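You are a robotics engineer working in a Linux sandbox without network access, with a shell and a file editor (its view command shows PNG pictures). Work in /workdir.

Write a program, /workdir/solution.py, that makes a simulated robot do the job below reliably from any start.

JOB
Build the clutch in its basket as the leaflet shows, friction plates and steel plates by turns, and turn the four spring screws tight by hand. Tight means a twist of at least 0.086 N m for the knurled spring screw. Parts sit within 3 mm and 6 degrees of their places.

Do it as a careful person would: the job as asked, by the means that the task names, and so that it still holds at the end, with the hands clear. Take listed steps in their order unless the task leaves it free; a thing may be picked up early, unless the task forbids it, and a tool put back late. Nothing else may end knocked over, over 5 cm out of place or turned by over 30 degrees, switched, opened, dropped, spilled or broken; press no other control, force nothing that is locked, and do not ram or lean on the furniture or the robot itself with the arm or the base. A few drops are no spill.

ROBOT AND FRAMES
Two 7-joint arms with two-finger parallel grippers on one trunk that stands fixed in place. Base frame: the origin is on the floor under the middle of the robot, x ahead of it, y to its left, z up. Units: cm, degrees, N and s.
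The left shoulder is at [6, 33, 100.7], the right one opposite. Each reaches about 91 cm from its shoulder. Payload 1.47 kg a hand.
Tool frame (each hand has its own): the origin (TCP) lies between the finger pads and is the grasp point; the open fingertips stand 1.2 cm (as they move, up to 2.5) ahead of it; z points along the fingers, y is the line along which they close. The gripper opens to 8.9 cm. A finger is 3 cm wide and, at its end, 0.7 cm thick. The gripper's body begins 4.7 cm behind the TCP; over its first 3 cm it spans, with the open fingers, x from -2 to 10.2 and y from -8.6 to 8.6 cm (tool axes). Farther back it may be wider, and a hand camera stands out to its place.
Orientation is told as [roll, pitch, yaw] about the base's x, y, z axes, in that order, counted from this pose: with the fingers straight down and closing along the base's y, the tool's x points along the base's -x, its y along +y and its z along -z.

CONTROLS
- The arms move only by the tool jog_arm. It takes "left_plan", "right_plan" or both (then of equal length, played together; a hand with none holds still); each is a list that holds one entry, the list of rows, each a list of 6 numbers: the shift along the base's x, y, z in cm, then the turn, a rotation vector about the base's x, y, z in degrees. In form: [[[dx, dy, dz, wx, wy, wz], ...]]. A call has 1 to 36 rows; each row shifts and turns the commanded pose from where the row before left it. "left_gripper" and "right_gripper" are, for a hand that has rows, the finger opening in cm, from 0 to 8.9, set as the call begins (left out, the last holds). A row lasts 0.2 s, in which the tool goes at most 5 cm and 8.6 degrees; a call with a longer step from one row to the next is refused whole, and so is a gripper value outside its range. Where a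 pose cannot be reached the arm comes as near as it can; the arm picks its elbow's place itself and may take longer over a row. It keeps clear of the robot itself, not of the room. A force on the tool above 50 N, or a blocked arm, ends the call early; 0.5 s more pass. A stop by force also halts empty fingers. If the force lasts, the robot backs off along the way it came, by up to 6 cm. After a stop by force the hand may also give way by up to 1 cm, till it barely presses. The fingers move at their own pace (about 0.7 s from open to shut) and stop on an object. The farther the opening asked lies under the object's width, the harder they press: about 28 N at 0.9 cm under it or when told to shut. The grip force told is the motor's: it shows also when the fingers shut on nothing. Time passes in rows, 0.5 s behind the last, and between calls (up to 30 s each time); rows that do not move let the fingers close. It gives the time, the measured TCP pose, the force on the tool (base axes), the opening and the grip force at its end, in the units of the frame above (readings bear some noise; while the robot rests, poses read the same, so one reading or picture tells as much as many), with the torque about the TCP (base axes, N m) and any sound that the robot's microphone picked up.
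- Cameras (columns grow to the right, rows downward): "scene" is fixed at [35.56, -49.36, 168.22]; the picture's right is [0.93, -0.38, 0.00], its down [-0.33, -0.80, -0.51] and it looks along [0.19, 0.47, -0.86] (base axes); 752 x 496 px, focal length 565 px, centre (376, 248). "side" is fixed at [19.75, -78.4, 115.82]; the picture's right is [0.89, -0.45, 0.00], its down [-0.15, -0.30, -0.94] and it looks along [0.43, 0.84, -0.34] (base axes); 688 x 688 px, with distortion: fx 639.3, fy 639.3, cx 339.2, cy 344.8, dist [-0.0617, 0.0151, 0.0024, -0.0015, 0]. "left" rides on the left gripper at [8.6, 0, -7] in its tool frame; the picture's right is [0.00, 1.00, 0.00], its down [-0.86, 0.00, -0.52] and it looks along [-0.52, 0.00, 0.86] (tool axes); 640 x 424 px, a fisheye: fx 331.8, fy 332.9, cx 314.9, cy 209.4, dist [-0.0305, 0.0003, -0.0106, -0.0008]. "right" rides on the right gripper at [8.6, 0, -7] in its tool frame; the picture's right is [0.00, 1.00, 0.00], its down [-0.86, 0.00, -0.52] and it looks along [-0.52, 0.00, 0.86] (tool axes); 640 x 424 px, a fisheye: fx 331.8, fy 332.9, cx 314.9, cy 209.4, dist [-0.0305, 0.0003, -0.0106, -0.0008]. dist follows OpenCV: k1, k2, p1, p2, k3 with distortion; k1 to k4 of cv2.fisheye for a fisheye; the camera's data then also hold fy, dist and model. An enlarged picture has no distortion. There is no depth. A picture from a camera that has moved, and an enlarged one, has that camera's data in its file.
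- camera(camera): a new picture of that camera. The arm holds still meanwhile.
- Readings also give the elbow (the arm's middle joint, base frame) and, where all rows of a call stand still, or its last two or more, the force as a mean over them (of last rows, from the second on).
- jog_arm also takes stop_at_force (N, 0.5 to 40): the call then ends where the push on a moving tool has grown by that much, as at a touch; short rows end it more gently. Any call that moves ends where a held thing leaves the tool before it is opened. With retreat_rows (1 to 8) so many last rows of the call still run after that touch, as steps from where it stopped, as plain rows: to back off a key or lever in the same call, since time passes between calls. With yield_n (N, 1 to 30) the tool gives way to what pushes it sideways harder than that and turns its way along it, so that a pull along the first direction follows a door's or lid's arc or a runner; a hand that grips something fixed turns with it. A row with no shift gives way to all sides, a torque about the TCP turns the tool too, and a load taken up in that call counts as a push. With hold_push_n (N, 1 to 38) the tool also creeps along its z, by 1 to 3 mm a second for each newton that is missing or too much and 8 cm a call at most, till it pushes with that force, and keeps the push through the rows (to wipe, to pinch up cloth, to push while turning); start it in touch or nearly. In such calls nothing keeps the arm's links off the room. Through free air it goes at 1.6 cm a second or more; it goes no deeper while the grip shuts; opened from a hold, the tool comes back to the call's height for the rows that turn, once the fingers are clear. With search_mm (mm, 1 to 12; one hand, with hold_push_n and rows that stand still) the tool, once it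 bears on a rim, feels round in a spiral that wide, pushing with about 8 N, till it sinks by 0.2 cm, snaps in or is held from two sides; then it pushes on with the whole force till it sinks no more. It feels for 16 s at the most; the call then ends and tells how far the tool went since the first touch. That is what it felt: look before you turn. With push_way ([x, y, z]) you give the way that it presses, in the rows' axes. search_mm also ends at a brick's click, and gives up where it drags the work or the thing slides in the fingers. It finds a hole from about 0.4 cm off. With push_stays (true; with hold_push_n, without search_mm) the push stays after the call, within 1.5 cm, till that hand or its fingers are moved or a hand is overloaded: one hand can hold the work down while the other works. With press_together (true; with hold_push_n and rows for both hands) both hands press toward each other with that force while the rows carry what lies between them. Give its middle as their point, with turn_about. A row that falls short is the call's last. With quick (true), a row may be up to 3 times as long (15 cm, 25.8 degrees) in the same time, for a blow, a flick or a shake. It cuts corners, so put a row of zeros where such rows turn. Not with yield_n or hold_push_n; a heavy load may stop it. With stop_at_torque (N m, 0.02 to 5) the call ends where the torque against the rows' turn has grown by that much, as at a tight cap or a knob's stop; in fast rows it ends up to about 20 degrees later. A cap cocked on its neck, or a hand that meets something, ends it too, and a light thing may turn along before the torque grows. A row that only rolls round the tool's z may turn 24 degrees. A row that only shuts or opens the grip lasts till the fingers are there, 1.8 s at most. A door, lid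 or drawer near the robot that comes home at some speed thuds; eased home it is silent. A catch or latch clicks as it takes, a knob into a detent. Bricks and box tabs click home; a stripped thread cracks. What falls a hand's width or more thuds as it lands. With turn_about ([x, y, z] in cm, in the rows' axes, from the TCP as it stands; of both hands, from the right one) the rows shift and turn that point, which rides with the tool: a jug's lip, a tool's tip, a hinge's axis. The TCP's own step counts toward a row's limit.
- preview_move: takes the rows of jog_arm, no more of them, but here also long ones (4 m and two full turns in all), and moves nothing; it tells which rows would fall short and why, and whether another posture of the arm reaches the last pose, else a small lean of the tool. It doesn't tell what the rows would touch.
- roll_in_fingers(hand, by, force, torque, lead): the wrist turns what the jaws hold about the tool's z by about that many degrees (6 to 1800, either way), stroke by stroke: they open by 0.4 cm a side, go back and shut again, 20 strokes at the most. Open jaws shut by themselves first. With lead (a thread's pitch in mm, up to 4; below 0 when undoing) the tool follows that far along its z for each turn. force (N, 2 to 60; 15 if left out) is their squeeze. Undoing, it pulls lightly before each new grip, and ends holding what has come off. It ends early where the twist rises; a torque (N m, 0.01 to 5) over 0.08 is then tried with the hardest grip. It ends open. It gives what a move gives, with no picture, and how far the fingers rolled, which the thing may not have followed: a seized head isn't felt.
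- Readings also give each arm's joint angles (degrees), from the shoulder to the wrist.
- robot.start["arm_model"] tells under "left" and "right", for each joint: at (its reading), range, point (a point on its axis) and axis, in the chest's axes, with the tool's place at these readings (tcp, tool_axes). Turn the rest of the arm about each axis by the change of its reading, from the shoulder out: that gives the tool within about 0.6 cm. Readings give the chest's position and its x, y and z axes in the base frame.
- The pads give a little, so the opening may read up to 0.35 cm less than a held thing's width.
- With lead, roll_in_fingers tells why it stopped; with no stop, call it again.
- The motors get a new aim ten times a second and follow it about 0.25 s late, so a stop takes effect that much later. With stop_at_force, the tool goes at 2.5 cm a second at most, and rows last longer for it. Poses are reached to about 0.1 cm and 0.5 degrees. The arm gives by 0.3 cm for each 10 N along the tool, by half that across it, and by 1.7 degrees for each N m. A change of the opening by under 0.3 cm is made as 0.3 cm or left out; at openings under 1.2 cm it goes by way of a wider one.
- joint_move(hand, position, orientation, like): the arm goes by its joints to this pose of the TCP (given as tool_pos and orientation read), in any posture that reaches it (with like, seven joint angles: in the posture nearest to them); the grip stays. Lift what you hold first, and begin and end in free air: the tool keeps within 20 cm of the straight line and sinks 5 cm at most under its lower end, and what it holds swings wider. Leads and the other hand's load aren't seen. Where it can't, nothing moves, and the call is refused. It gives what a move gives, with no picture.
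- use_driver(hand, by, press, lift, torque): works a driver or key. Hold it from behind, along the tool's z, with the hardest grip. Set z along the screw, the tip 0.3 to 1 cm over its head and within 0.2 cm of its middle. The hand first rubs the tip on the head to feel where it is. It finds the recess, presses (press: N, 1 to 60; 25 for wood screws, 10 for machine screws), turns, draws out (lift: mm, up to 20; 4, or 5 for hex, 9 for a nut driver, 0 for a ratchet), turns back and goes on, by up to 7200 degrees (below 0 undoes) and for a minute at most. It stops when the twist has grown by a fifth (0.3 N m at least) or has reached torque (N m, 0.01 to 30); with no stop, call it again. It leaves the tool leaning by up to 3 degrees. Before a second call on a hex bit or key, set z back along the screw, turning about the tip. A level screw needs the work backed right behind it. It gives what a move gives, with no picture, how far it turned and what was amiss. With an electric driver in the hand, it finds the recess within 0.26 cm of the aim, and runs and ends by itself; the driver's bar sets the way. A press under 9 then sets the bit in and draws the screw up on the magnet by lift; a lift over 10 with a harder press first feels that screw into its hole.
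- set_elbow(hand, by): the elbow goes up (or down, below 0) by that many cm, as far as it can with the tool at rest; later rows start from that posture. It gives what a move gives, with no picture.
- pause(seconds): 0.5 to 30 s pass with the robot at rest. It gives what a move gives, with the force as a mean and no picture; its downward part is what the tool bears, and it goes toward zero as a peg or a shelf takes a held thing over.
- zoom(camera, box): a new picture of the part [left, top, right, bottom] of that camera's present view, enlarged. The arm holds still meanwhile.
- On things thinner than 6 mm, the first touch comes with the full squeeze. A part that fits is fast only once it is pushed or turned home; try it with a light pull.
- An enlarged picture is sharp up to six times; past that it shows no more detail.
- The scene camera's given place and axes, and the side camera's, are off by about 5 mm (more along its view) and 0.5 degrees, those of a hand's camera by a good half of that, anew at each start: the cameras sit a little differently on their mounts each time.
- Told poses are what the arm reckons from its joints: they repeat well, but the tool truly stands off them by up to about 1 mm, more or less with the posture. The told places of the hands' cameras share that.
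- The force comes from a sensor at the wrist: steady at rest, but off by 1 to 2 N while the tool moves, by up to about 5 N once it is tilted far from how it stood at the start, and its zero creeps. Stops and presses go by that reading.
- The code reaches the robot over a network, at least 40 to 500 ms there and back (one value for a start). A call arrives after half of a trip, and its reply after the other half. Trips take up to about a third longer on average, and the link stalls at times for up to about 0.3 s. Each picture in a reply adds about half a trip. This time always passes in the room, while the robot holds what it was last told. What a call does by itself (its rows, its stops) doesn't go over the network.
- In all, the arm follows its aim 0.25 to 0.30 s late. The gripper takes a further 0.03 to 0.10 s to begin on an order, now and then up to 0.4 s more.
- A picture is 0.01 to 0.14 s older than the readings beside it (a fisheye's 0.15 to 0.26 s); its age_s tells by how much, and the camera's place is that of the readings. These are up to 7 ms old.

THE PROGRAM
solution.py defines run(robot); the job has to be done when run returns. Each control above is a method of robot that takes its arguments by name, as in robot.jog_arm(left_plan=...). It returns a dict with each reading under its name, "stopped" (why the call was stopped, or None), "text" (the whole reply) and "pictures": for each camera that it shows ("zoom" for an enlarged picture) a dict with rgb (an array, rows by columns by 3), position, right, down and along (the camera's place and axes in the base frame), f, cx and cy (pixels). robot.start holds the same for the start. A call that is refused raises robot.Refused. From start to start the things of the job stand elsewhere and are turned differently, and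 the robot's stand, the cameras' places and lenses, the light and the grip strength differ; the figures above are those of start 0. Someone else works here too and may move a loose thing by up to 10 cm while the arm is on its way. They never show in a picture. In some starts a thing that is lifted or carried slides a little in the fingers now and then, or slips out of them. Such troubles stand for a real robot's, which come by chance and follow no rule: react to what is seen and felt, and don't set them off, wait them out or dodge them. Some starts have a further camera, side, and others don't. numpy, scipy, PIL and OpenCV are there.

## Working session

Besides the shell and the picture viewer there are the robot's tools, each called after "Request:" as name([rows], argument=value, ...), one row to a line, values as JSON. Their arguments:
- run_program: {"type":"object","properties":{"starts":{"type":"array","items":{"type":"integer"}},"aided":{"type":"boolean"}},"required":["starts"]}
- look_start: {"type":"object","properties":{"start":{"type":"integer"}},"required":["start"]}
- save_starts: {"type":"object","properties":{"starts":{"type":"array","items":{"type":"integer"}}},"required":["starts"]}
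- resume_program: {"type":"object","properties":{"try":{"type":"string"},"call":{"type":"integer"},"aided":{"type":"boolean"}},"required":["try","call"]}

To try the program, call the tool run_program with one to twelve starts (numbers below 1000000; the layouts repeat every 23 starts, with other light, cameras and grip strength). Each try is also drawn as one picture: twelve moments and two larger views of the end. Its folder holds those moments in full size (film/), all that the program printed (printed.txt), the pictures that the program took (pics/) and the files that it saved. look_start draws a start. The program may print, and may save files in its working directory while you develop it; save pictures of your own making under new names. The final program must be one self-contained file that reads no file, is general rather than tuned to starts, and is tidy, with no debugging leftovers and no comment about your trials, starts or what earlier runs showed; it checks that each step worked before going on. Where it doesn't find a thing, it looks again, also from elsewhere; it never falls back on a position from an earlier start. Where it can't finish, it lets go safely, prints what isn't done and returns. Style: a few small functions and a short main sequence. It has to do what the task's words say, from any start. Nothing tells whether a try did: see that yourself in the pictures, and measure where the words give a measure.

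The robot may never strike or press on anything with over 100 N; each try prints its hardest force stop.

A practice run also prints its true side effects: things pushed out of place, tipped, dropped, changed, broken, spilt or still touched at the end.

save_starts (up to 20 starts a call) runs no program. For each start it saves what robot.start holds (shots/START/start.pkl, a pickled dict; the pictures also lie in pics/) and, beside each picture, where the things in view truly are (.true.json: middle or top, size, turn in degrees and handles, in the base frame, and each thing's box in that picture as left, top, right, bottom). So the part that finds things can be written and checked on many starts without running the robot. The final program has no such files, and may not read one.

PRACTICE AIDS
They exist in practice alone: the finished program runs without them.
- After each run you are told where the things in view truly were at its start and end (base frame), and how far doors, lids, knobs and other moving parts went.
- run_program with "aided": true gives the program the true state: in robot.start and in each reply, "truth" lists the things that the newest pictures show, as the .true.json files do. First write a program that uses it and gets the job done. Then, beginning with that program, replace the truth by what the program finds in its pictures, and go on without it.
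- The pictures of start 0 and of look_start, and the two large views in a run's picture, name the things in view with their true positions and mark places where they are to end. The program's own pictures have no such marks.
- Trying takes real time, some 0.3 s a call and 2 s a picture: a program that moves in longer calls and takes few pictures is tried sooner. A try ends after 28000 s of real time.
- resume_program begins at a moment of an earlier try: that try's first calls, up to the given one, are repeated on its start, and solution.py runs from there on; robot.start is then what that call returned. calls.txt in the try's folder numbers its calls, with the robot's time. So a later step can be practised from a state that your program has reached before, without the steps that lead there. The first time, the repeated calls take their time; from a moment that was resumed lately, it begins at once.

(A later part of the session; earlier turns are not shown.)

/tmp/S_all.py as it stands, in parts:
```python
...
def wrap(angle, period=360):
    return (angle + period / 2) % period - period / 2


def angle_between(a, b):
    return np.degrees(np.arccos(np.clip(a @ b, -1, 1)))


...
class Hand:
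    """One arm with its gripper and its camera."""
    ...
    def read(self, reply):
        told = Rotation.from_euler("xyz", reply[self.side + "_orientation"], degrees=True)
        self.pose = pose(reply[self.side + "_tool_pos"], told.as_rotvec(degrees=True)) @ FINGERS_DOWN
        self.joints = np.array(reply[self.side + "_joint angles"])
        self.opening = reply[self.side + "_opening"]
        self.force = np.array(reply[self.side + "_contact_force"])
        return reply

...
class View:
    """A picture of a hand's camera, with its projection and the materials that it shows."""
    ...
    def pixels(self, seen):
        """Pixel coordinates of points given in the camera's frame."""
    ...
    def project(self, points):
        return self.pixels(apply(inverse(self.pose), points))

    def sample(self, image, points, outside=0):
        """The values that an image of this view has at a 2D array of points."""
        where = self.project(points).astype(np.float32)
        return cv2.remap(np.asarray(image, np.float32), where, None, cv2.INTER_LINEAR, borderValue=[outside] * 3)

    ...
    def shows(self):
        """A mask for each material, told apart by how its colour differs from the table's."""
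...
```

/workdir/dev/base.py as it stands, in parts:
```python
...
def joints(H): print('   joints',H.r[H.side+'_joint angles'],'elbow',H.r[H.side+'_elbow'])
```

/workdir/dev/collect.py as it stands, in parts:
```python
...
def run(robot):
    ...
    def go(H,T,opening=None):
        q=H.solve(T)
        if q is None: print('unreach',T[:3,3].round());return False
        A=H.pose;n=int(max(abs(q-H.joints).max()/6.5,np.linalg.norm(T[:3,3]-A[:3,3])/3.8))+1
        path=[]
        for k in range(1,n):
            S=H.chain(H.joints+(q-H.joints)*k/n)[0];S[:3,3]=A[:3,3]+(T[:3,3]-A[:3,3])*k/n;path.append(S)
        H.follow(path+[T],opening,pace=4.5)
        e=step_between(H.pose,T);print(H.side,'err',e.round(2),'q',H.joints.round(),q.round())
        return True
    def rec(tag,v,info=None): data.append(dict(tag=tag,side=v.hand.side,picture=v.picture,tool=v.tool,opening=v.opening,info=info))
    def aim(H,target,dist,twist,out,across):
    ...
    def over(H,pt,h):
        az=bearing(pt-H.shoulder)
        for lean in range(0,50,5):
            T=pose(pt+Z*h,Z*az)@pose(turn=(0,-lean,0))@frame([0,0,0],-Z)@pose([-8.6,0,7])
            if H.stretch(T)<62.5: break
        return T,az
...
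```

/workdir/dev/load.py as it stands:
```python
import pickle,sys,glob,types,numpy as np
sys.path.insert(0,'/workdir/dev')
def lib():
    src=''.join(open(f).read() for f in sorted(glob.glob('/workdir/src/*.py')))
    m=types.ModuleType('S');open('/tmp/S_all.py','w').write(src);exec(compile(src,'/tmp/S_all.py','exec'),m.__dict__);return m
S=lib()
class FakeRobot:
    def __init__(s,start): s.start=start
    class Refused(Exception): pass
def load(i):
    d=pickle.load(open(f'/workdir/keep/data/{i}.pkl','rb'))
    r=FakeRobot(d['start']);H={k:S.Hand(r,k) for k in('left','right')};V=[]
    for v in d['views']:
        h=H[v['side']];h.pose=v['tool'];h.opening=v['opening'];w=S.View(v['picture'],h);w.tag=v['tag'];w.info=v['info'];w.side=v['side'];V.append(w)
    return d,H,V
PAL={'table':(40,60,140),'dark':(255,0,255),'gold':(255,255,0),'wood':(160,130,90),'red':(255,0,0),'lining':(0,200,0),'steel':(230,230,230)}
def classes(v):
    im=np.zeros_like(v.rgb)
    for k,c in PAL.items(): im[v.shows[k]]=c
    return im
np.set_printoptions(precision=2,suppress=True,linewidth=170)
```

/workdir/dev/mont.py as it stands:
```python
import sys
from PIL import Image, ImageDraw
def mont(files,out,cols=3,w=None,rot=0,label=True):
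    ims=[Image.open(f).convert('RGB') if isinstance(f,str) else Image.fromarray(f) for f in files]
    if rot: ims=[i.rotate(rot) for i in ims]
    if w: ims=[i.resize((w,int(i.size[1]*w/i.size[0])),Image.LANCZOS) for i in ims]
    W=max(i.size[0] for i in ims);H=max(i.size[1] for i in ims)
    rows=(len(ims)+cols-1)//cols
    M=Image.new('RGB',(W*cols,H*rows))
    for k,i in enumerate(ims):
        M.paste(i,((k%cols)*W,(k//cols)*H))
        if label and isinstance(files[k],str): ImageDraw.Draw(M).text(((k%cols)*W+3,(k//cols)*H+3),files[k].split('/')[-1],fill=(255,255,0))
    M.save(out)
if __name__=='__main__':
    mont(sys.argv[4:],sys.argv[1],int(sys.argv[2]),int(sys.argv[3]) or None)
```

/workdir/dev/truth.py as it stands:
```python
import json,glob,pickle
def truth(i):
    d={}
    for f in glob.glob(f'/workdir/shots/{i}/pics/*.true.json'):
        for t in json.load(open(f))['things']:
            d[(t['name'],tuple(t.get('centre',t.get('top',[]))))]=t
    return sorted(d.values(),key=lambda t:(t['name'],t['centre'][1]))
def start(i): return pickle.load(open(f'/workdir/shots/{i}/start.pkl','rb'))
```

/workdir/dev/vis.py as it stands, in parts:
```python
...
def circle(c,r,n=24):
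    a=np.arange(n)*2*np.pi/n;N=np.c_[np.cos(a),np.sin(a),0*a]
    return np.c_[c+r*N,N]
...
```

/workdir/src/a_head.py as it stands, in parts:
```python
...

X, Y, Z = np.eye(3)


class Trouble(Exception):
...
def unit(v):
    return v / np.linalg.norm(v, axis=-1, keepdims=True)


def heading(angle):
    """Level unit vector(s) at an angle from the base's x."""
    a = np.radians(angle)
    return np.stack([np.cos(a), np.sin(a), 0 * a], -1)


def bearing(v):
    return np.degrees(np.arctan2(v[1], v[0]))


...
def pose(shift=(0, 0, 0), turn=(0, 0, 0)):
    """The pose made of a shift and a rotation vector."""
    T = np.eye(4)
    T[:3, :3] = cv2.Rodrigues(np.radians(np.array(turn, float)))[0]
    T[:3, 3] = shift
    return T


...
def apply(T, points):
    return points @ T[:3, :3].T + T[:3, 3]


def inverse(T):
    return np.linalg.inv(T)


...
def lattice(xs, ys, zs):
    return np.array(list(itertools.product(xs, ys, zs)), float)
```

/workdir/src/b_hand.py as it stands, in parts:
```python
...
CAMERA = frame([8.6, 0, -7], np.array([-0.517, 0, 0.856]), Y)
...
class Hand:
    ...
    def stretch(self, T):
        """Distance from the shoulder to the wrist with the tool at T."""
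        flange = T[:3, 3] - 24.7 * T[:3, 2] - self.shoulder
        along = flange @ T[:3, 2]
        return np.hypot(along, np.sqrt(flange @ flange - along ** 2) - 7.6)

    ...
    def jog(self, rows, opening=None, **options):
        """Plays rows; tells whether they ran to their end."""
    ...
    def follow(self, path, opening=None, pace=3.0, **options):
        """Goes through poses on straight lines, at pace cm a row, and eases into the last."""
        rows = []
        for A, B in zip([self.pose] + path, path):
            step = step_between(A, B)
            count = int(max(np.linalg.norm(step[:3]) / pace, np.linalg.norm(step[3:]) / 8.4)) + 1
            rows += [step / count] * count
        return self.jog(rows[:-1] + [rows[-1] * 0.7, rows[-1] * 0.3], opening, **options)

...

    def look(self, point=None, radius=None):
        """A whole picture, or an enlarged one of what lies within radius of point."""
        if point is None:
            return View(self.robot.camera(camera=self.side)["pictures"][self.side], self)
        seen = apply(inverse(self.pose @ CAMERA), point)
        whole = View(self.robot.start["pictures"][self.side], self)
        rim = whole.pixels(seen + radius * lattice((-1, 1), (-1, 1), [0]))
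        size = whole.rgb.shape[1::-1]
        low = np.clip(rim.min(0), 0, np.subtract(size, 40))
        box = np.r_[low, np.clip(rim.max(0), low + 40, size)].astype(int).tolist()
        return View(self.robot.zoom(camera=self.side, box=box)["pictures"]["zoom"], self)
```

View /tmp/v/a.png

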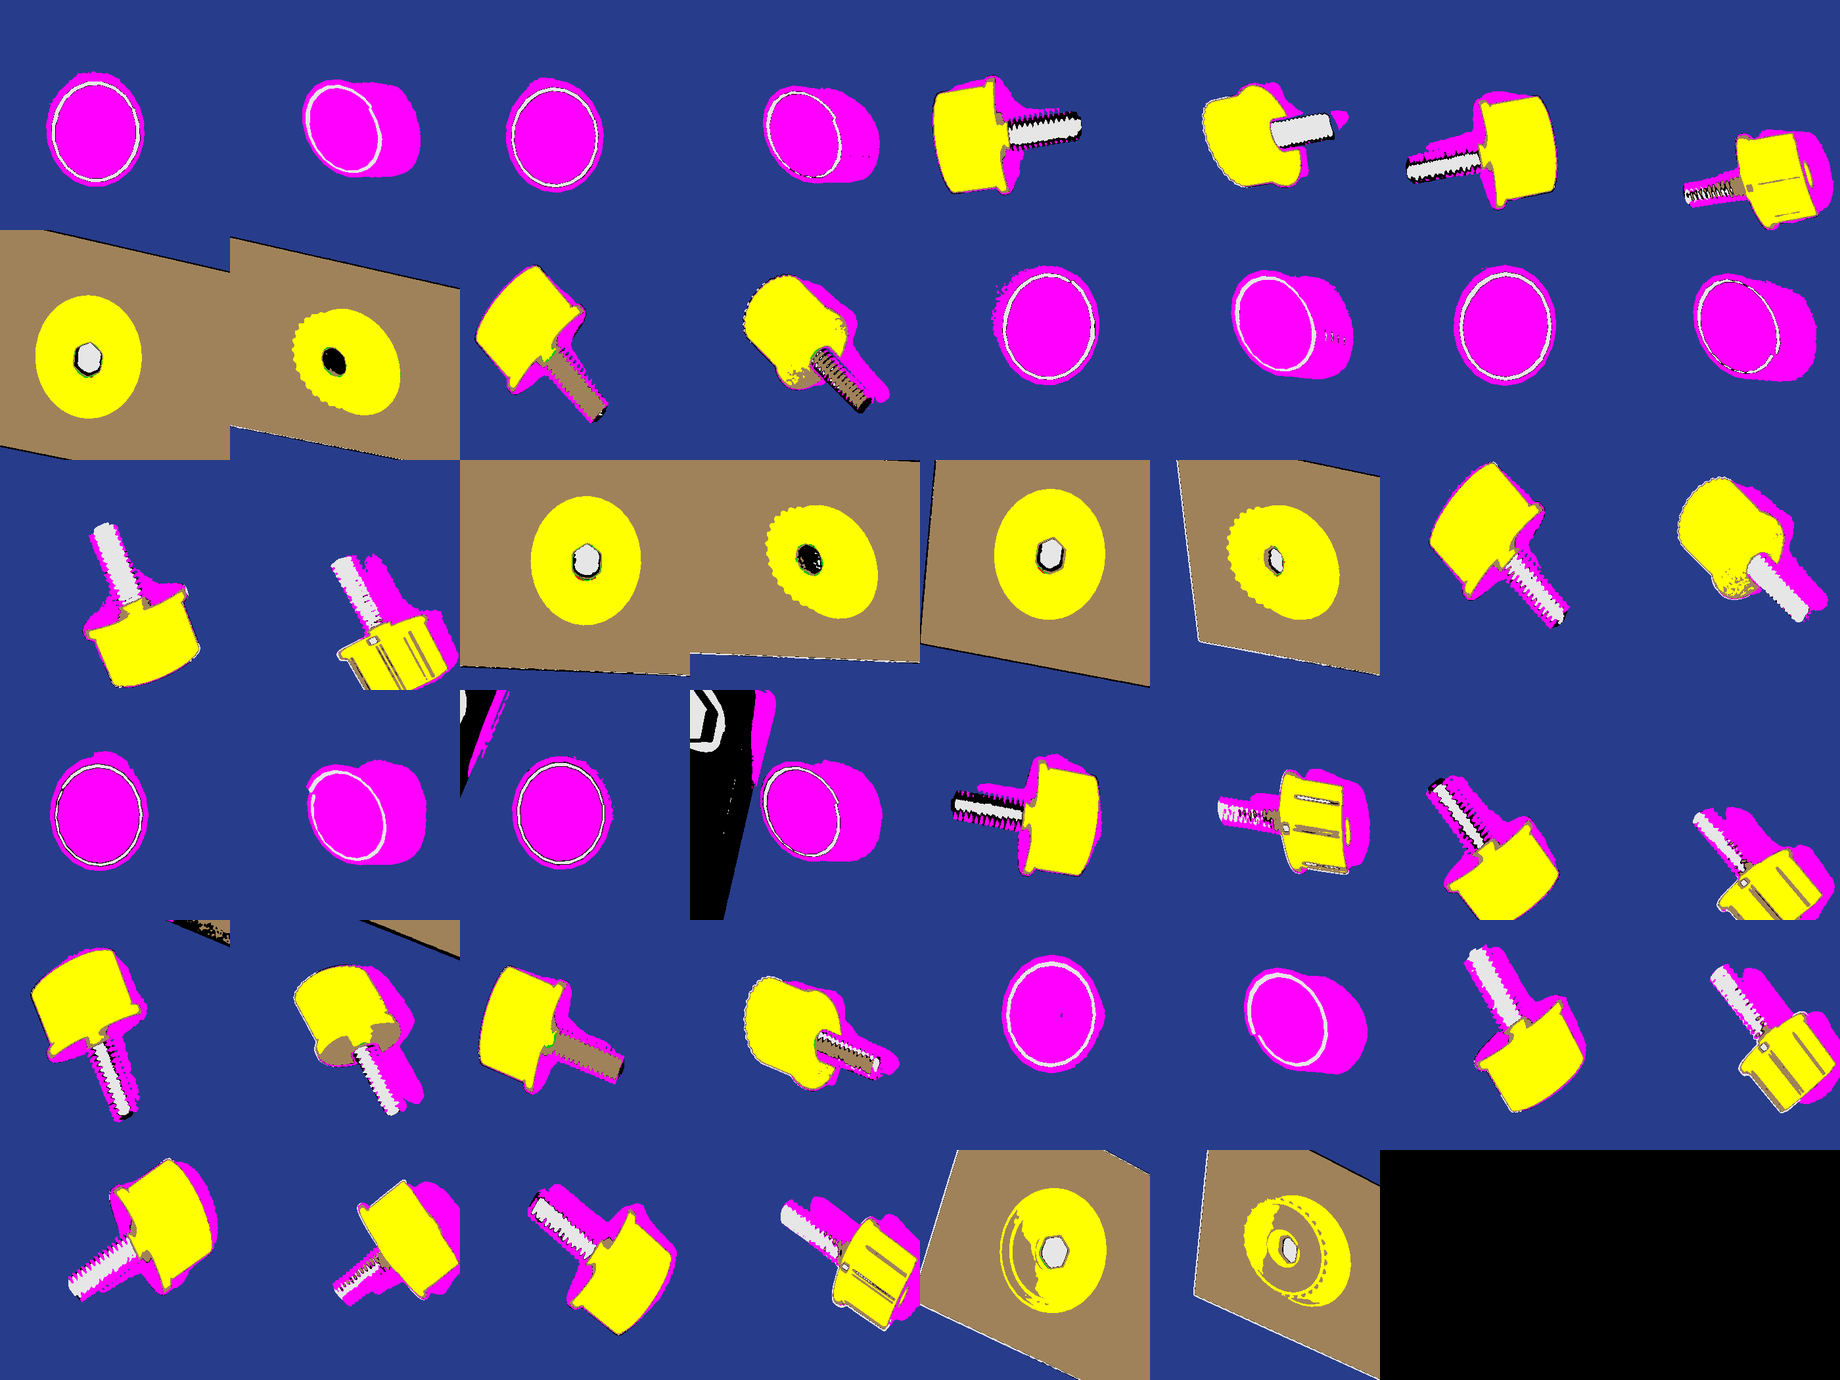

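```bash
cd /workdir; cat > src/d_fit.py <<'E'
# ---------------------------------------------------------------- fitting models to pictures
# An outline has a row for each of its points: the point and the edge's direction there.

def arc(radius, angles, centre=(0, 0, 0)):
    angles = np.array(angles, float)
    return np.c_[centre + radius * heading(angles), heading(angles + 90)]


def segment(a, b, count):
    return np.c_[np.linspace(a, b, count), np.tile(unit(np.subtract(b, a)), (count, 1))]


def around(count, *pieces, first=0):
    """Outline pieces, repeated evenly round the z axis."""
    rows = np.vstack(pieces).reshape(-1, 3)
    return np.vstack([apply(pose(turn=Z * (first + 360 * k / count)), rows) for k in range(count)]).reshape(-1, 6)


def find_edges(view, outline, T, reach):
    """Looks across an outline at pose T for the best edge within reach.

    Gives, in the camera's frame, the normals of the planes through the camera and these
    edges; zeros where there is none.
    """
    seen = inverse(view.pose) @ T
    points, along = apply(seen, outline[:, :3]), outline[:, 3:] @ seen[:3, :3].T
    across, steps = unit(np.cross(along, points)), np.linspace(-reach, reach, 41)
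    where = view.pixels(points[:, None] + steps[:, None] * across[:, None]).astype(np.float32)
    profile = cv2.remap(view.smooth, where, None, cv2.INTER_LINEAR, borderMode=cv2.BORDER_REPLICATE)
    slope = np.linalg.norm(ndimage.gaussian_filter1d(profile, 1.5, axis=1, order=1), axis=2)
    best = (slope * (1 - 0.5 * (steps / reach) ** 2)).argmax(1)
    sharp = slope.max(1) * 20 / reach > 6
    inside = ((where[:, 20] > 3) & (where[:, 20] < np.subtract(view.rgb.shape[1::-1], 4))).all(1)
    return unit(np.cross(along, points + steps[best, None] * across)) * (sharp & inside)[:, None]


def edge_misses(outline, T, views, edges):
    return np.concatenate([(apply(inverse(view.pose) @ T, outline[:, :3]) * normals).sum(1)
                           for view, normals in zip(views, edges)])


def settle(misses, T, scale, stiffness):
    """The pose near T at which misses(pose) are least; stiffness holds it to T in each of its six ways."""
    def residuals(step):
        return np.r_[misses(T @ pose(step[:3], step[3:])), step * stiffness]

    step = least_squares(residuals, np.zeros(6), loss="cauchy", f_scale=scale, x_scale=np.repeat([1, 15], 3),
                         ftol=1e-3, max_nfev=20).x
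    return T @ pose(step[:3], step[3:])


def fit_outline(outline, views, T, reaches, stiffness=LOOSE):
    """Lays an outline on the pictures' edges; gives its pose and the share of it that lies on an edge."""
    for reach in reaches:
        edges = [find_edges(view, outline, T, reach) for view in views]
        T = settle(lambda S: edge_misses(outline, S, views, edges), T, reach / 6, stiffness)
    misses = abs(edge_misses(outline, T, views, edges))
    return T, np.mean((misses > 0) & (misses < 0.04))


def blob_planes(view, material, point, radius):
    """Normals of planes through the camera that touch the blob of a material near a point, or None."""
    p, (u, v) = view.picture, view.project(point)
    size = radius * p["f"] / apply(inverse(view.pose), point)[2]
    rows, columns = np.indices(view.rgb.shape[:2])
    off = np.hypot(columns - u, rows - v) / size
    mask = view.shows[material] & (off < 1)
    labels, count = ndimage.label(ndimage.binary_dilation(mask, iterations=int(size / 50) + 1))
    weights = ndimage.sum(mask * (1 - off), labels, np.arange(count + 1))
    if weights.max() < 0.01 * size ** 2:
        return None
    rows, columns = np.nonzero(mask & (labels == weights.argmax()))
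    ways = heading(np.arange(0, 360, 7.5))[:, :2]
    reach = (np.c_[columns + 0.5 - p["cx"], rows + 0.5 - p["cy"]] / p["f"]) @ ways.T
    whole = off[rows, columns][reach.argmax(0)] < 0.97
    return unit(np.c_[ways, -reach.max(0)])[whole] @ view.pose[:3, :3].T


def fit_solid(rims, views, planes, T, stiffness=LOOSE):
    """Lays a round solid, given by its rims (height, radius), between planes; gives its pose and their share that it touches."""
    normals = np.vstack(planes)
    offsets = np.concatenate([each @ view.pose[:3, 3] for view, each in zip(views, planes)])

    def misses(S):
        along = normals @ S[:3, 2:3]
        extent = along * rims[:, 0] + np.sqrt(1.0001 - along ** 2) * rims[:, 1]
        return extent.max(1) + normals @ S[:3, 3] - offsets

    for scale in (0.1, 0.03):
        T = settle(misses, T, scale, stiffness)
    return T, np.exp(-(misses(T) / 0.05) ** 2).sum() / (48 * len(views))


E
cat > src/e_parts.py <<'E'
# ---------------------------------------------------------------- the clutch
# The basket's frame stands on the table under its middle. A plate's frame lies in its top
# face, a spring's in its middle, a screw's under its flange; z is their axis, upward when built in.

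ALL_ROUND = np.arange(0, 360, 20)
POSTS = 2.67 * heading(np.array([45, 135, 225, 315]))
POST_TOP = 7.4
BASE_OUTLINE = around(4, segment([8.4, -8, 0.7], [8.4, 8, 0.7], 25))
HUB_OUTLINE = np.vstack([
    around(4, arc(0.31, ALL_ROUND, [2.67, 0, POST_TOP]), arc(0.54, ALL_ROUND, [2.67, 0, POST_TOP]), first=45),
    arc(3.5, np.arange(0, 360, 6), Z * 4.8), arc(1.3, ALL_ROUND, Z * 3.83)])

FRICTION_OUTLINE = around(
    8, arc(4.28, np.arange(0, 45, 9)), arc(5.35, (12, 19, 26, 33)), segment([5.98, -0.4, 0], [5.98, 0.4, 0], 2),
    segment([5.55, 0.59, 0], [5.85, 0.59, 0], 3), segment([5.55, -0.59, 0], [5.85, -0.59, 0], 3))
STEEL_OUTLINE = around(
    12, arc(5.3, (0, 7.5, 15, 22.5)), arc(4.23, (10, 15, 20)), segment([3.885, -0.15, 0], [3.885, 0.15, 0], 2),
    segment([3.98, 0.31, 0], [4.12, 0.31, 0], 2), segment([3.98, -0.31, 0], [4.12, -0.31, 0], 2))
PRESSURE_OUTLINE = around(
    4, arc(5.3, np.arange(0, 90, 5)), arc(0.6, ALL_ROUND, [2.67, 0, 0]), arc(0.89, (0, 18, 36, 54, 72), Z * 1.25), first=45)
SPRING_RIMS = np.array([(-1.0, 0.9), (1.0, 0.9), (-1.1, 0.8), (1.1, 0.8)])
SCREW_RIMS = np.array([(0, 1.0), (0.2, 1.0), (1.3, 0.85)])


E
python3 - <<'E'
s=open('/workdir/src/a_head.py').read()
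s=s.replace("X, Y, Z = np.eye(3)\n","X, Y, Z = np.eye(3)\nLOOSE = np.repeat([0.01, 0.0005], 3)\n")
open('/workdir/src/a_head.py','w').write(s)
E
cat > src/f_basket.py <<'E'
# ---------------------------------------------------------------- finding the basket

def level_grid(centre, half, step):
    """A square of points about centre, as a 2D array."""
    ticks = np.arange(-half, half + step / 2, step)
    return lattice(ticks, ticks, [0]).reshape(len(ticks), len(ticks), 3) + centre


def share(image, window):
    """For each place, the mean of an image over a window about it."""
    return cv2.filter2D(image, -1, window / np.float32(window.sum()), borderType=cv2.BORDER_CONSTANT)


def spot_basket(views):
    """The likeliest pose of the basket's square base: not table, with table round it."""
    best, window = (0, None), level_grid(0, 10.4, 0.4)
    for height in np.arange(66, 84.0, 1.5):
        grid = level_grid([58, 5, height + 0.8], 48, 0.4)
        bare = [view.sample(view.shows["table"], grid) for view in views]
        for yaw in range(-45, 45, 5):
            size = abs(apply(pose(turn=-Z * yaw), window)).max(-1)
            score = sum(share(each, abs(size - 9.2) < 0.7) - share(each, abs(size - 7.6) < 0.7) for each in bare)
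            if score.max() > best[0]:
                best = score.max(), pose(grid.reshape(-1, 3)[score.argmax()] - Z * 0.8, Z * yaw)
    return best[1] if best[0] > 0.4 * len(views) else None


def calibrate(hand, views, guess):
    """Finds the basket and how the hand's camera truly sits, from pictures of the basket from several sides."""
    apparent = []
    for view in views:
        T = fit_outline(BASE_OUTLINE, [view], guess, (1.5, 1, 0.5), UPRIGHT)[0]
        tries = [fit_outline(HUB_OUTLINE, [view], T @ pose(shift), (0.2, 0.12, 0.08), UPRIGHT) for shift in lattice((-0.2, 0.2), (-0.2, 0.2), [0]).tolist()+[[0,0,0]]]
        apparent.append(max(tries, key=lambda t: t[1]))
    print([round(a[1],2) for a in apparent])
    edges = [find_edges(view, HUB_OUTLINE, T, 0.08) * (quality > 0.4) for view, (T, quality) in zip(views, apparent)]
    def residuals(x):
        hand.mount, hand.basket = pose(x[:3], x[3:6]), guess @ pose(x[6:9], Z * x[9])
        return np.r_[edge_misses(HUB_OUTLINE, hand.basket, views, edges), x[:6] * 0.03]
    x = np.zeros(10)
    for scale in (0.3, 0.04):
        x = least_squares(residuals, x, loss="cauchy", f_scale=scale).x
    r=residuals(x)
    return x,np.median(abs(r[r!=0]))


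E
python3 - <<'E'
s=open('/workdir/src/a_head.py').read()
s=s.replace("LOOSE = np.repeat([0.01, 0.0005], 3)\n","LOOSE = np.repeat([0.01, 0.0005], 3)\nUPRIGHT = np.array([0.01, 0.01, 0.03, 0.3, 0.3, 0.0005])\n")
open('/workdir/src/a_head.py','w').write(s)
E
cat > /tmp/t.py <<'E'
import sys,time,json;sys.path.insert(0,'/workdir/dev')
from load import *
from truth import start
BS=json.load(open('dev/baskets.json'))
for i in range(23):
    r=FakeRobot(start(i));H=[S.Hand(r,k) for k in('left','right')];t=time.time()
    T=S.spot_basket([S.View(r.start['pictures'][h.side],h) for h in H])
    print(i,None if T is None else (T[:3,3],round(S.bearing(T[:3,0]))),BS[str(i)][:2],round(time.time()-t,1))
for i in (0,6,7,13,16,20):
    d,H,V=load(i)
    T=S.spot_basket([S.View(d['start']['pictures'][k],H[k]) for k in H]) if 0 else S.pose([d['B'][0],d['B'][1],74])
    for k in H:
        t=time.time();x,r=S.calibrate(H[k],[v for v in V if v.side==k and v.tag=='basket'],T)
        print(i,k,x[:6],H[k].basket[:3,3],x[9].round(2),r.round(3),round(time.time()-t,1))
E
python3 /tmp/t.py
```

```text
0 (array([65.2,  4.2, 72. ]), 0) [63.6, 4.600000000000001] 2.5
1 (array([59.2, 14.2, 73.5]), 0) [58.8, 14.0] 2.5
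2 (array([63.2, -1. , 75. ]), 0) [63.8, -0.7999999999999972] 2.4
3 (array([63.6,  4.6, 73.5]), 0) [63.4, 4.799999999999997] 2.5
4 (array([64. ,  9. , 73.5]), 0) [63.8, 8.8] 2.5
5 (array([58.4,  8.6, 75. ]), 0) [59.0, 8.600000000000001] 2.4
6 (array([64.4, -0.6, 73.5]), 0) [87.0, 1.6000000000000014] 2.4
7 (array([44. ,  9.4, 73.5]), 0) [43.6, 9.600000000000001] 2.5
8 (array([64. , -1. , 73.5]), 0) [63.4, -1.0] 2.5
9 (array([64. ,  4.2, 73.5]), 0) [64.0, 4.399999999999999] 2.5
10 (array([64. ,  3.8, 73.5]), 0) [63.8, 3.799999999999997] 2.6
11 (array([59.2,  9. , 73.5]), 0) [59.2, 8.8] 2.6
12 (array([58.8, 14.2, 73.5]), 0) [58.8, 14.0] 2.5
13 (array([64. , 13.8, 73.5]), 0) [63.4, 14.2] 2.5
14 (array([64.4,  4.2, 73.5]), 0) [63.8, 4.0] 2.4
15 (array([53.2,  9. , 75. ]), 0) [53.6, 9.0] 2.5
16 (array([64. ,  4.2, 73.5]), 0) [63.8, 4.200000000000003] 2.4
17 (array([54.4, -1. , 73.5]), 0) [54.0, -0.7999999999999972] 2.5
18 (array([59.6, 14.2, 73.5]), 0) [59.4, 14.399999999999999] 2.7
19 (array([59.2,  3.8, 73.5]), 0) [58.6, 3.799999999999997] 2.6
20 (array([38.8, 14.2, 73.5]), 0) [38.8, 14.0] 2.4
21 (array([58.8, 14.2, 73.5]), 0) [58.4, 14.0] 2.3
22 (array([59.2, 14.2, 73.5]), 0) [59.0, 14.2] 2.5
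[np.float64(0.83), np.float64(0.77), np.float64(0.91), np.float64(0.69), np.float64(0.83)]
0 left [-0.29 -0.25 -0.16 -0.3   0.06 -0.2 ] [64.    4.13 73.84] 0.48 0.021 0.5
[np.float64(0.75), np.float64(0.89), np.float64(0.55), np.float64(0.88), np.float64(0.89)]
0 right [ 0.39 -0.09 -0.18 -0.01 -0.27  0.3 ] [64.04  3.94 73.88] -0.51 0.019 0.5
[np.float64(0.73), np.float64(0.88), np.float64(0.92), np.float64(0.77), np.float64(0.87)]
6 left [-0.28 -0.33  0.39 -0.26  0.01  0.55] [63.99 -1.11 73.93] -0.3 0.016 0.4
[np.float64(0.82), np.float64(0.9), np.float64(0.9), np.float64(0.84), np.float64(0.9)]
6 right [-0.24  0.15  0.52  0.25 -0.49  1.1 ] [64.05 -0.98 73.89] -1.18 0.018 0.4
[np.float64(0.88), np.float64(0.88), np.float64(0.9), np.float64(0.84), np.float64(0.87)]
7 left [-0.27 -0.03 -0.08 -0.29 -0.1  -0.07] [43.85  9.14 73.9 ] 0.11 0.01 0.4
[np.float64(0.83), np.float64(0.88), np.float64(0.87), np.float64(0.69), np.float64(0.91)]
7 right [ 0.12 -0.03 -0.03  0.26 -0.76  0.51] [44.1   8.92 73.95] -0.77 0.013 0.4
[np.float64(0.84), np.float64(0.88), np.float64(0.9), np.float64(0.69), np.float64(0.84)]
13 left [ 0.12  0.04  0.07 -0.1  -0.29  0.08] [63.89 14.1  73.87] -0.22 0.016 0.3
[np.float64(0.8), np.float64(0.89), np.float64(0.87), np.float64(0.91), np.float64(0.89)]
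13 right [-0.04 -0.14 -0.11 -0.2   0.55  0.03] [64.06 14.   73.87] -0.19 0.026 0.4
[np.float64(0.86), np.float64(0.86), np.float64(0.89), np.float64(0.82), np.float64(0.85)]
16 left [ 0.08 -0.04  0.24  0.18 -0.21  0.08] [63.92  4.01 73.89] 0.05 0.011 0.3
[np.float64(0.77), np.float64(0.9), np.float64(0.89), np.float64(0.88), np.float64(0.9)]
16 right [-0.32 -0.09  0.23  0.29 -0.02  0.51] [63.92  4.04 74.  ] 0.06 0.011 0.4
[np.float64(0.89), np.float64(0.86), np.float64(0.92), np.float64(0.84), np.float64(0.86)]
20 left [-0.1   0.23 -0.23  0.15  0.17 -0.17] [38.93 13.97 73.93] 0.29 0.015 0.4
[np.float64(0.86), np.float64(0.87), np.float64(0.86), np.float64(0.71), np.float64(0.89)]
20 right [-0.28  0.59  0.01  0.43 -0.44  1.24] [39.04 14.03 73.94] -1.44 0.019 0.4
```

```bash
cd /workdir; python3 - <<'E'
s=open('/workdir/src/f_basket.py').read()
s=s.replace("x[:6] * 0.03]","np.repeat(x[:6] * 0.05, 200)]").replace("    print([round(a[1],2) for a in apparent])\n","    hand.app=apparent\n")
open('/workdir/src/f_basket.py','w').write(s)
E
cat > /tmp/t.py <<'E'
import sys,time,json;sys.path.insert(0,'/workdir/dev')
from load import *
from scipy.optimize import least_squares
TR={0:(64,4),6:(64,-1),7:(44,9),13:(64,14),16:(64,4),20:(39,14)}
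def hub(p): return np.vstack([S.around(4,S.arc(p[0],S.ALL_ROUND,[p[2],0,7.4+p[7]]),S.arc(p[1],S.ALL_ROUND,[p[2],0,7.4]),first=45),S.arc(p[3],np.arange(0,360,6),S.Z*p[4]),S.arc(p[5],S.ALL_ROUND,S.Z*p[6])])
p0=np.array([.31,.54,2.67,3.5,4.8,1.3,3.83,0])
P=[]
for i in TR:
    d,H,V=load(i)
    for k in H:
        h=H[k];vs=[v for v in V if v.side==k and v.tag=='basket']
        x,r=S.calibrate(h,vs,S.pose([*TR[i],74]));m=h.mount;h.mount=np.eye(4)
        E=[S.find_edges(v,S.HUB_OUTLINE,a[0],.08) for v,a in zip(vs,h.app)]
        def res(y):
            return np.concatenate([S.edge_misses(hub(y[:8]),a[0]@S.pose(y[8+6*j:11+6*j],y[11+6*j:14+6*j]),[v],[e]) for j,(v,a,e) in enumerate(zip(vs,h.app,E))]+[np.repeat((y[2:3]-2.67)*.3,100)])
        s=least_squares(res,np.r_[p0,np.zeros(30)],loss='cauchy',f_scale=.02);P.append(s.x[:8]);h.mount=m
        print(i,k,x,r.round(3),np.median(abs(s.fun)).round(3))
        for a,b in zip(V,V[1:]):
            if a.side==k and a.tag=='top' and 'plate' in a.info['name']:
                t=a.info;O,dz={'b':(S.FRICTION_OUTLINE,.15),'p':(S.STEEL_OUTLINE,.1),'r':(S.PRESSURE_OUTLINE,-.2)}[t['name'][0]]
                T,q=S.fit_outline(O,[a,b],S.pose(np.add(t['centre'],[0,0,dz]),S.Z*t['yaw']),(.8,.6,.4,.2,.1))
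                print('     ',t['name'][:6],T[:3,3]-t['centre'],'yaw %.1f tilt %.1f/%d q %.2f'%(S.wrap(S.bearing(T[:3,0])-t['yaw']),S.angle_between(T[:3,2],S.Z),t['tilt'],q))
np.set_printoptions(precision=3);print(np.mean(P,0),np.std(P,0))
E
python3 /tmp/t.py
```

```text
0 left [-0.26 -0.17 -0.13 -0.08 -0.04 -0.03  0.    0.13 -0.16  0.31] 0.008 0.006
      brown  [-0.14  0.09  0.06] yaw 0.4 tilt 0.9/0 q 0.85
      red pr [-0.09  0.01 -0.42] yaw 0.6 tilt 8.9/9 q 0.80
0 right [ 0.25 -0.09 -0.2  -0.04  0.05  0.04  0.01 -0.06 -0.09 -0.18] 0.009 0.006
      plain  [-0.12 -0.14  0.09] yaw 0.2 tilt 1.1/0 q 0.52
6 left [-0.27 -0.26  0.36 -0.08  0.02  0.03 -0.01 -0.1  -0.05  0.21] 0.013 0.006
      brown  [-0.1  -0.08  0.12] yaw 0.4 tilt 1.3/0 q 0.69
      red pr [-0.04 -0.04 -0.24] yaw 0.1 tilt 12.6/13 q 0.88
6 right [-0.35  0.08  0.47  0.01 -0.05  0.1   0.04  0.03 -0.09 -0.08] 0.011 0.005
      plain  [-0.12 -0.05  0.13] yaw -0.3 tilt 0.8/0 q 0.52
7 left [-0.27  0.02 -0.08 -0.16 -0.1  -0.04 -0.15  0.14 -0.1   0.09] 0.006 0.006
      red pr [-0.21 -0.01 -0.4 ] yaw 0.0 tilt 12.5/13 q 0.88
7 right [-0.09 -0.07 -0.08  0.07 -0.11 -0.04  0.12 -0.09  0.   -0.02] 0.005 0.006
13 left [ 0.03  0.08 -0.02 -0.14 -0.04 -0.03 -0.12  0.1   0.   -0.03] 0.004 0.006
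      brown  [-0.24 -0.02  0.15] yaw -0.2 tilt 1.2/0 q 0.82
      red pr [-0.16  0.02 -0.26] yaw 0.0 tilt 11.0/12 q 0.86
13 right [ 0.11 -0.08 -0.09 -0.03  0.11  0.01  0.06 -0.   -0.13 -0.27] 0.006 0.006
      plain  [-0.02 -0.21 -0.02] yaw 0.2 tilt 1.6/0 q 0.47
16 left [ 0.05 -0.06  0.22  0.1  -0.11 -0.   -0.08  0.01 -0.1   0.09] 0.005 0.005
      brown  [-0.19  0.07  0.01] yaw -0.0 tilt 1.2/0 q 0.65
      red pr [-0.2   0.05 -0.38] yaw 0.1 tilt 1.5/2 q 0.87
16 right [-0.31 -0.14  0.2   0.13  0.    0.08 -0.09  0.05  0.01  0.49] 0.008 0.005
      plain  [-0.14  0.03  0.22] yaw 0.9 tilt 0.8/0 q 0.52
20 left [-0.06  0.18 -0.21  0.03  0.02  0.01 -0.07 -0.03 -0.09  0.05] 0.009 0.005
      red pr [-0.15 -0.15 -0.31] yaw 0.3 tilt 4.5/5 q 0.88
20 right [-0.37  0.42  0.03 -0.   -0.04  0.06  0.03  0.03 -0.09 -0.2 ] 0.009 0.006
[0.312 0.543 2.666 3.493 4.79  1.297 3.785 0.015] [0.002 0.001 0.001 0.003 0.005 0.007 0.023 0.004]
```

```bash
cd /workdir; cat >> dev/load.py <<'E'
import cv2
TR={0:(64,4),6:(64,-1),7:(44,9),13:(64,14),16:(64,4),20:(39,14)}
def cal(i):
    d,H,V=load(i)
    for k in H: S.calibrate(H[k],[v for v in V if v.side==k and v.tag=='basket'],S.pose([*TR[i],74]))
    return d,H,V
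def draw(v,P,scale=1.5,col=(0,255,0)):
    im=cv2.resize((255*(v.rgb/255)**.7).astype('uint8'),None,fx=scale,fy=scale,interpolation=cv2.INTER_CUBIC)
    for u in (v.project(P)+.5)*scale-.5: cv2.circle(im,(int(u[0]*8),int(u[1]*8)),8,col,-1,cv2.LINE_AA,3)
    return im
def rimpts(rims,T): return S.apply(T,np.vstack([S.arc(r,np.arange(0,360,10),S.Z*z)[:,:3] for z,r in rims]))
E
cat > /tmp/t.py <<'E'
import sys,time,json;sys.path.insert(0,'/workdir/dev')
from load import *
from mont import mont
from scipy.optimize import least_squares
arc,segment,around,Z=S.arc,S.segment,S.around,S.Z
def fr(p): return around(8, arc(p[0], np.arange(0, 45, 9)), arc(p[1], (12, 19, 26, 33)), segment([p[2], -0.4, 0], [p[2], 0.4, 0], 2),segment([5.55, p[3], 0], [5.85, p[3], 0], 3), segment([5.55, -p[3], 0], [5.85, -p[3], 0], 3))
def st(p): return around(12, arc(p[1], (0, 7.5, 15, 22.5)), arc(p[0], (10, 15, 20)), segment([p[2], -0.15, 0], [p[2], 0.15, 0], 2),segment([4.05, p[3], 0], [4.2, p[3], 0], 2), segment([4.05, -p[3], 0], [4.2, -p[3], 0], 2))
def rd(p): return around(4, arc(p[0], np.arange(0, 90, 5)), arc(p[1], S.ALL_ROUND, [2.666, 0, p[4]]), arc(p[2], (0, 18, 36, 54, 72), Z * p[3]), first=45)
M={'b':(fr,[4.28,5.35,5.98,.59],.15),'p':(st,[4.23,5.3,3.885,.31],.1),'r':(rd,[5.3,.6,.89,1.25,0],-.4)};ims=[]
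np.set_printoptions(precision=3)
for i in (0,6,13,16):
    d,H,V=cal(i)
    for a,b in zip(V,V[1:]):
        if a.tag=='top' and 'plate' in a.info['name']:
            t=a.info;f,p,dz=M[t['name'][0]];p=np.array(p);n=len(p)
            T,q=S.fit_outline(f(p),[a,b],S.pose(np.add(t['centre'],[0,0,dz]),S.Z*t['yaw']),(.8,.6,.4,.2,.1))
            for reach in (.2,.15,.1,.08):
                E=[S.find_edges(v,f(p),T,reach) for v in (a,b)]
                s=least_squares(lambda y:S.edge_misses(f(y[:n]),T@S.pose(y[n:n+3],y[n+3:]),[a,b],E),np.r_[p,np.zeros(6)],loss='cauchy',f_scale=reach/5)
                p=s.x[:n];T=T@S.pose(s.x[n:n+3],s.x[n+3:])
            print(i,t['name'][:6],p,(T[:3,3]-t['centre']).round(2),'tilt %.1f/%d res %.3f'%(S.angle_between(T[:3,2],S.Z),t['tilt'],np.median(abs(s.fun[s.fun!=0]))))
            if i==6: ims.append(draw(b,S.apply(T,f(p)[:,:3])))
mont(ims,'/tmp/v/a.png',3,660)
E
python3 /tmp/t.py
```

```text
0 brown  [4.3   5.419 6.013 0.586] [-0.13  0.11 -0.07] tilt 0.4/0 res 0.011
0 red pr [5.469 0.594 0.896 1.558 0.276] [-0.06 -0.   -0.78] tilt 8.6/9 res 0.009
0 plain  [4.358 5.468 3.999 0.301] [-0.11 -0.03 -0.3 ] tilt 0.1/0 res 0.011
6 brown  [4.333 5.455 6.049 0.591] [-0.07 -0.03 -0.09] tilt 0.4/0 res 0.011
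6 red pr [ 5.329  0.601  0.892  1.217 -0.035] [-0.04 -0.02 -0.27] tilt 13.0/13 res 0.011
6 plain  [4.356 5.451 3.998 0.296] [-0.08  0.03 -0.23] tilt 0.3/0 res 0.005
13 brown  [4.316 5.431 6.021 0.586] [-0.23  0.01 -0.01] tilt 0.4/0 res 0.005
13 red pr [ 5.348  0.596  0.893  1.22  -0.012] [-0.17  0.03 -0.31] tilt 11.4/12 res 0.012
13 plain  [4.39  5.504 4.033 0.296] [-0.08 -0.07 -0.5 ] tilt 0.3/0 res 0.005
16 brown  [4.345 5.476 6.07  0.592] [-0.17  0.13 -0.25] tilt 0.3/0 res 0.009
16 red pr [5.353 0.599 0.891 1.252 0.048] [-0.19  0.08 -0.5 ] tilt 1.4/2 res 0.008
16 plain  [4.347 5.433 3.991 0.293] [-0.16  0.07 -0.13] tilt 0.2/0 res 0.012
```

View /tmp/v/a.png

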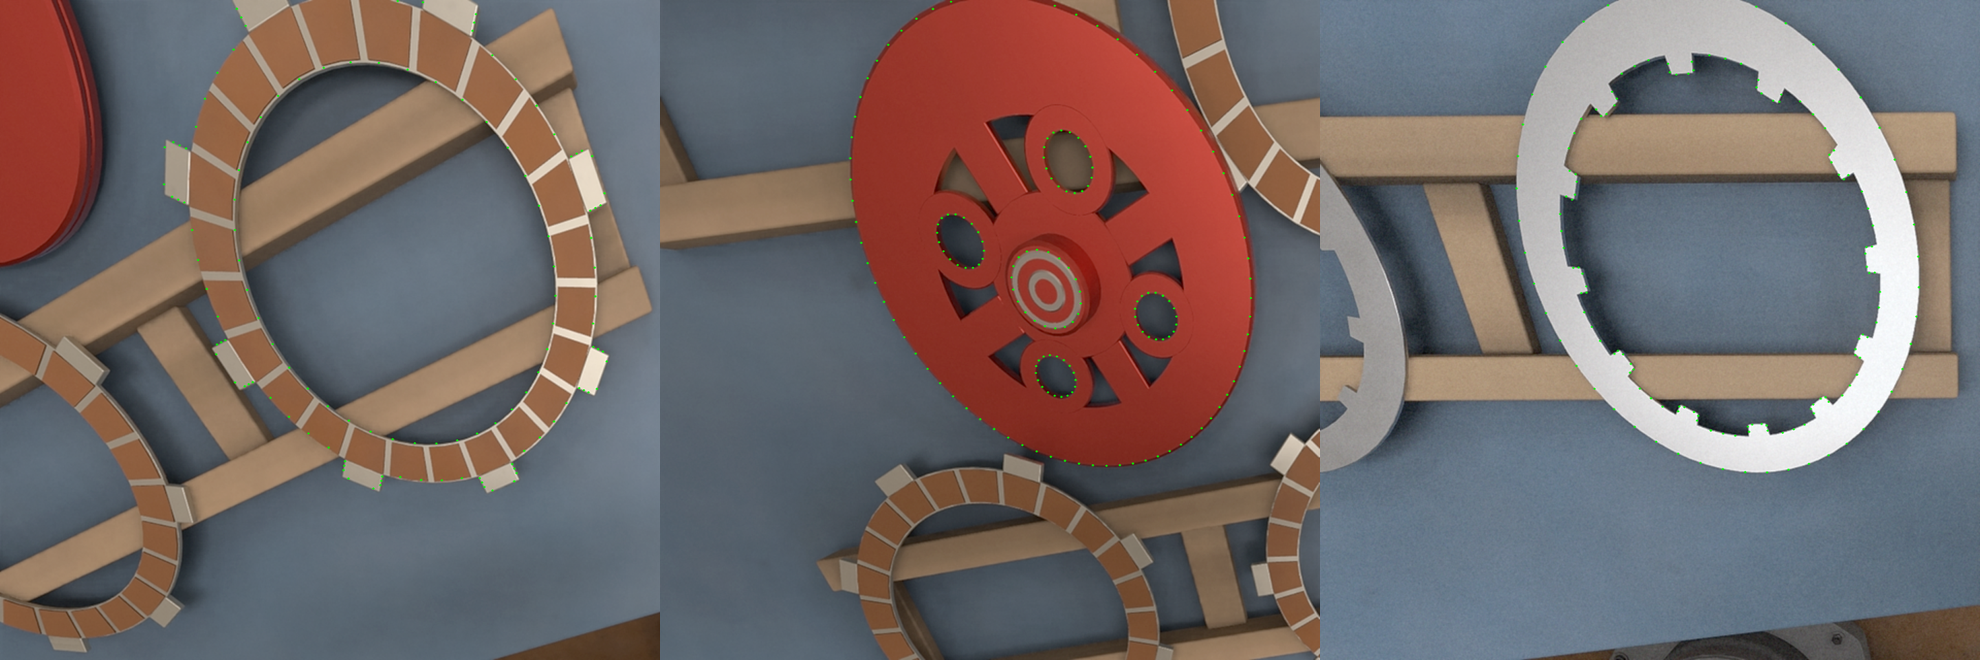

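```bash
cd /workdir; python3 - <<'E'
s=open('/tmp/t.py').read()
s=s.replace("[a,b]","[a]").replace("(a,b)","(a,)").replace("T,q=S.fit_outline(f(p),[a],S.pose(np.add(t['centre'],[0,0,dz]),S.Z*t['yaw']),(.8,.6,.4,.2,.1))","T,q=S.fit_outline(f(p),[a],S.pose(np.add(t['centre'],[0,0,dz]),S.Z*t['yaw']),(.8,.6,.4,.2,.1));z0=t['centre'][2]+dz")
s=s.replace("lambda y:S.edge_misses(f(y[:n]),T@S.pose(y[n:n+3],y[n+3:]),[a],E)","lambda y:np.r_[S.edge_misses(f(y[:n]),T@S.pose(y[n:n+3],y[n+3:]),[a],E),np.repeat(((T@S.pose(y[n:n+3]))[2,3]-z0)*.1,100*(t['name'][0]!='r'))]")
s=s.replace("print(i,t['name'][:6],","print(i,t['name'][:6],t['size'],a.picture['age_s'],")
open('/tmp/t.py','w').write(s)
E
python3 /tmp/t.py; python3 - <<'E'
import sys;sys.path.insert(0,'/workdir/dev')
from load import *
d,H,V=load(0)
np.set_printoptions(precision=5)
v=V[2];print(v.picture['position'],v.picture['along'],v.picture['right'],v.picture['f'],v.picture['cx']);print(S.inverse(v.tool)@v.told)
print({t['name']:t['size'] for t in d['things']})
E
```

```text
0 brown  [12.1, 12.1, 0.3] 0.206 [4.263 5.368 5.953 0.577] [-0.11  0.11  0.15] tilt 0.7/0 res 0.000
0 red pr [10.9, 10.9, 2.1] 0.188 [ 5.246  0.589  0.891  0.771 -0.302] [-0.12  0.08  0.07] tilt 11.0/9 res 0.006
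0 plain  [10.9, 10.9, 0.2] 0.198 [4.276 5.363 3.923 0.308] [-0.12 -0.03  0.1 ] tilt 0.0/0 res 0.002
6 brown  [12.1, 12.1, 0.3] 0.199 [4.286 5.393 5.981 0.577] [-0.05 -0.04  0.15] tilt 0.5/0 res 0.000
6 red pr [10.9, 10.9, 2.1] 0.198 [ 5.26   0.595  0.988  1.086 -0.143] [-0.04 -0.02  0.01] tilt 13.2/13 res 0.004
6 plain  [10.9, 10.9, 0.2] 0.188 [4.288 5.366 3.935 0.303] [-0.09  0.03  0.1 ] tilt 0.2/0 res 0.000
13 brown  [12.1, 12.1, 0.3] 0.221 [4.283 5.387 5.977 0.577] [-0.24  0.01  0.15] tilt 0.6/0 res 0.000
13 red pr [10.9, 10.9, 2.1] 0.212 [ 5.264  0.594  0.993  0.937 -0.216] [-0.21  0.05  0.1 ] tilt 12.8/12 res 0.005
13 plain  [10.9, 10.9, 0.2] 0.228 [4.27  5.353 3.92  0.309] [-0.06 -0.07  0.1 ] tilt 0.1/0 res 0.001
16 brown  [12.1, 12.1, 0.3] 0.209 [4.265 5.371 5.958 0.579] [-0.16  0.12  0.15] tilt 0.5/0 res 0.001
16 red pr [10.9, 10.9, 2.1] 0.229 [5.394 0.593 0.881 1.06  0.322] [-0.18  0.1  -0.55] tilt 1.8/2 res 0.005
16 plain  [10.9, 10.9, 0.2] 0.154 [4.299 5.375 3.948 0.298] [-0.13  0.07  0.1 ] tilt 0.3/0 res 0.001
[62.44 14.24 97.51] [ 0.0362 -0.5573 -0.8296] [ 0.9875 -0.108   0.1157] 636.1 325.0
[[ 0.00001 -0.85578 -0.51733  8.71857]
 [ 1.      -0.0004   0.00069 -0.01634]
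 [-0.0008  -0.51733  0.85578 -6.91747]
 [ 0.       0.       0.       1.     ]]
{'brown friction plate': [12.1, 12.1, 0.3], 'clutch spring': [1.8, 1.8, 2.2], 'knurled spring screw': [2.0, 2.0, 2.7], 'plain steel plate': [10.9, 10.9, 0.2], 'red pressure plate': [10.9, 10.9, 2.1], 'wooden plate rest': [28.0, 6.6, 1.4]}
```

```bash
cd /workdir; python3 - <<'E'
s=open('/workdir/src/b_hand.py').read()
s=s.replace("return self.jog(rows[:-1] + [rows[-1] * 0.7, rows[-1] * 0.3], opening, **options)","return self.jog(rows[:-1] + [rows[-1] * part for part in (0.7, 0.3, 0, 0, 0)], opening, **options)")
a=s.index("    def look(")
s=s[:a]+'''    def look(self, point=None, radius=None):
        """A whole picture, or an enlarged one of what lies within radius of point."""
        if point is None:
            return View(self.read(self.robot.camera(camera=self.side))["pictures"][self.side], self)
        whole = View(self.robot.start["pictures"][self.side], self)
        rim = whole.pixels(apply(inverse(self.pose @ CAMERA), point + radius * unit(lattice(*[(-1, 0.01, 1)] * 3))))
        size = whole.rgb.shape[1::-1]
        low = np.clip(rim.min(0), 0, np.subtract(size, 40))
        box = np.r_[low, np.clip(rim.max(0), low + 40, size)].astype(int).tolist()
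        return View(self.read(self.robot.zoom(camera=self.side, box=box))["pictures"]["zoom"], self)


'''
open('/workdir/src/b_hand.py','w').write(s)
s=open('/workdir/dev/collect.py').read()
s=s.replace("print(H.side,'err',e.round(2),'q',H.joints.round(),q.round())","pass").replace("for lean in range(0,50,5):","for lean in list(range(20,50,5))+[10,0]:").replace("if H.stretch(T)<62.5: break","if 26<H.stretch(T)<62.5: break")
s=s.replace("    def rec(tag,v,info=None): ","    def rec(tag,v,info=None): ")
open('/workdir/dev/collect.py','w').write(s)
E
cat src/a_head.py src/b_hand.py src/c_view.py dev/collect.py > solution.py
```

```text
(no output)
```

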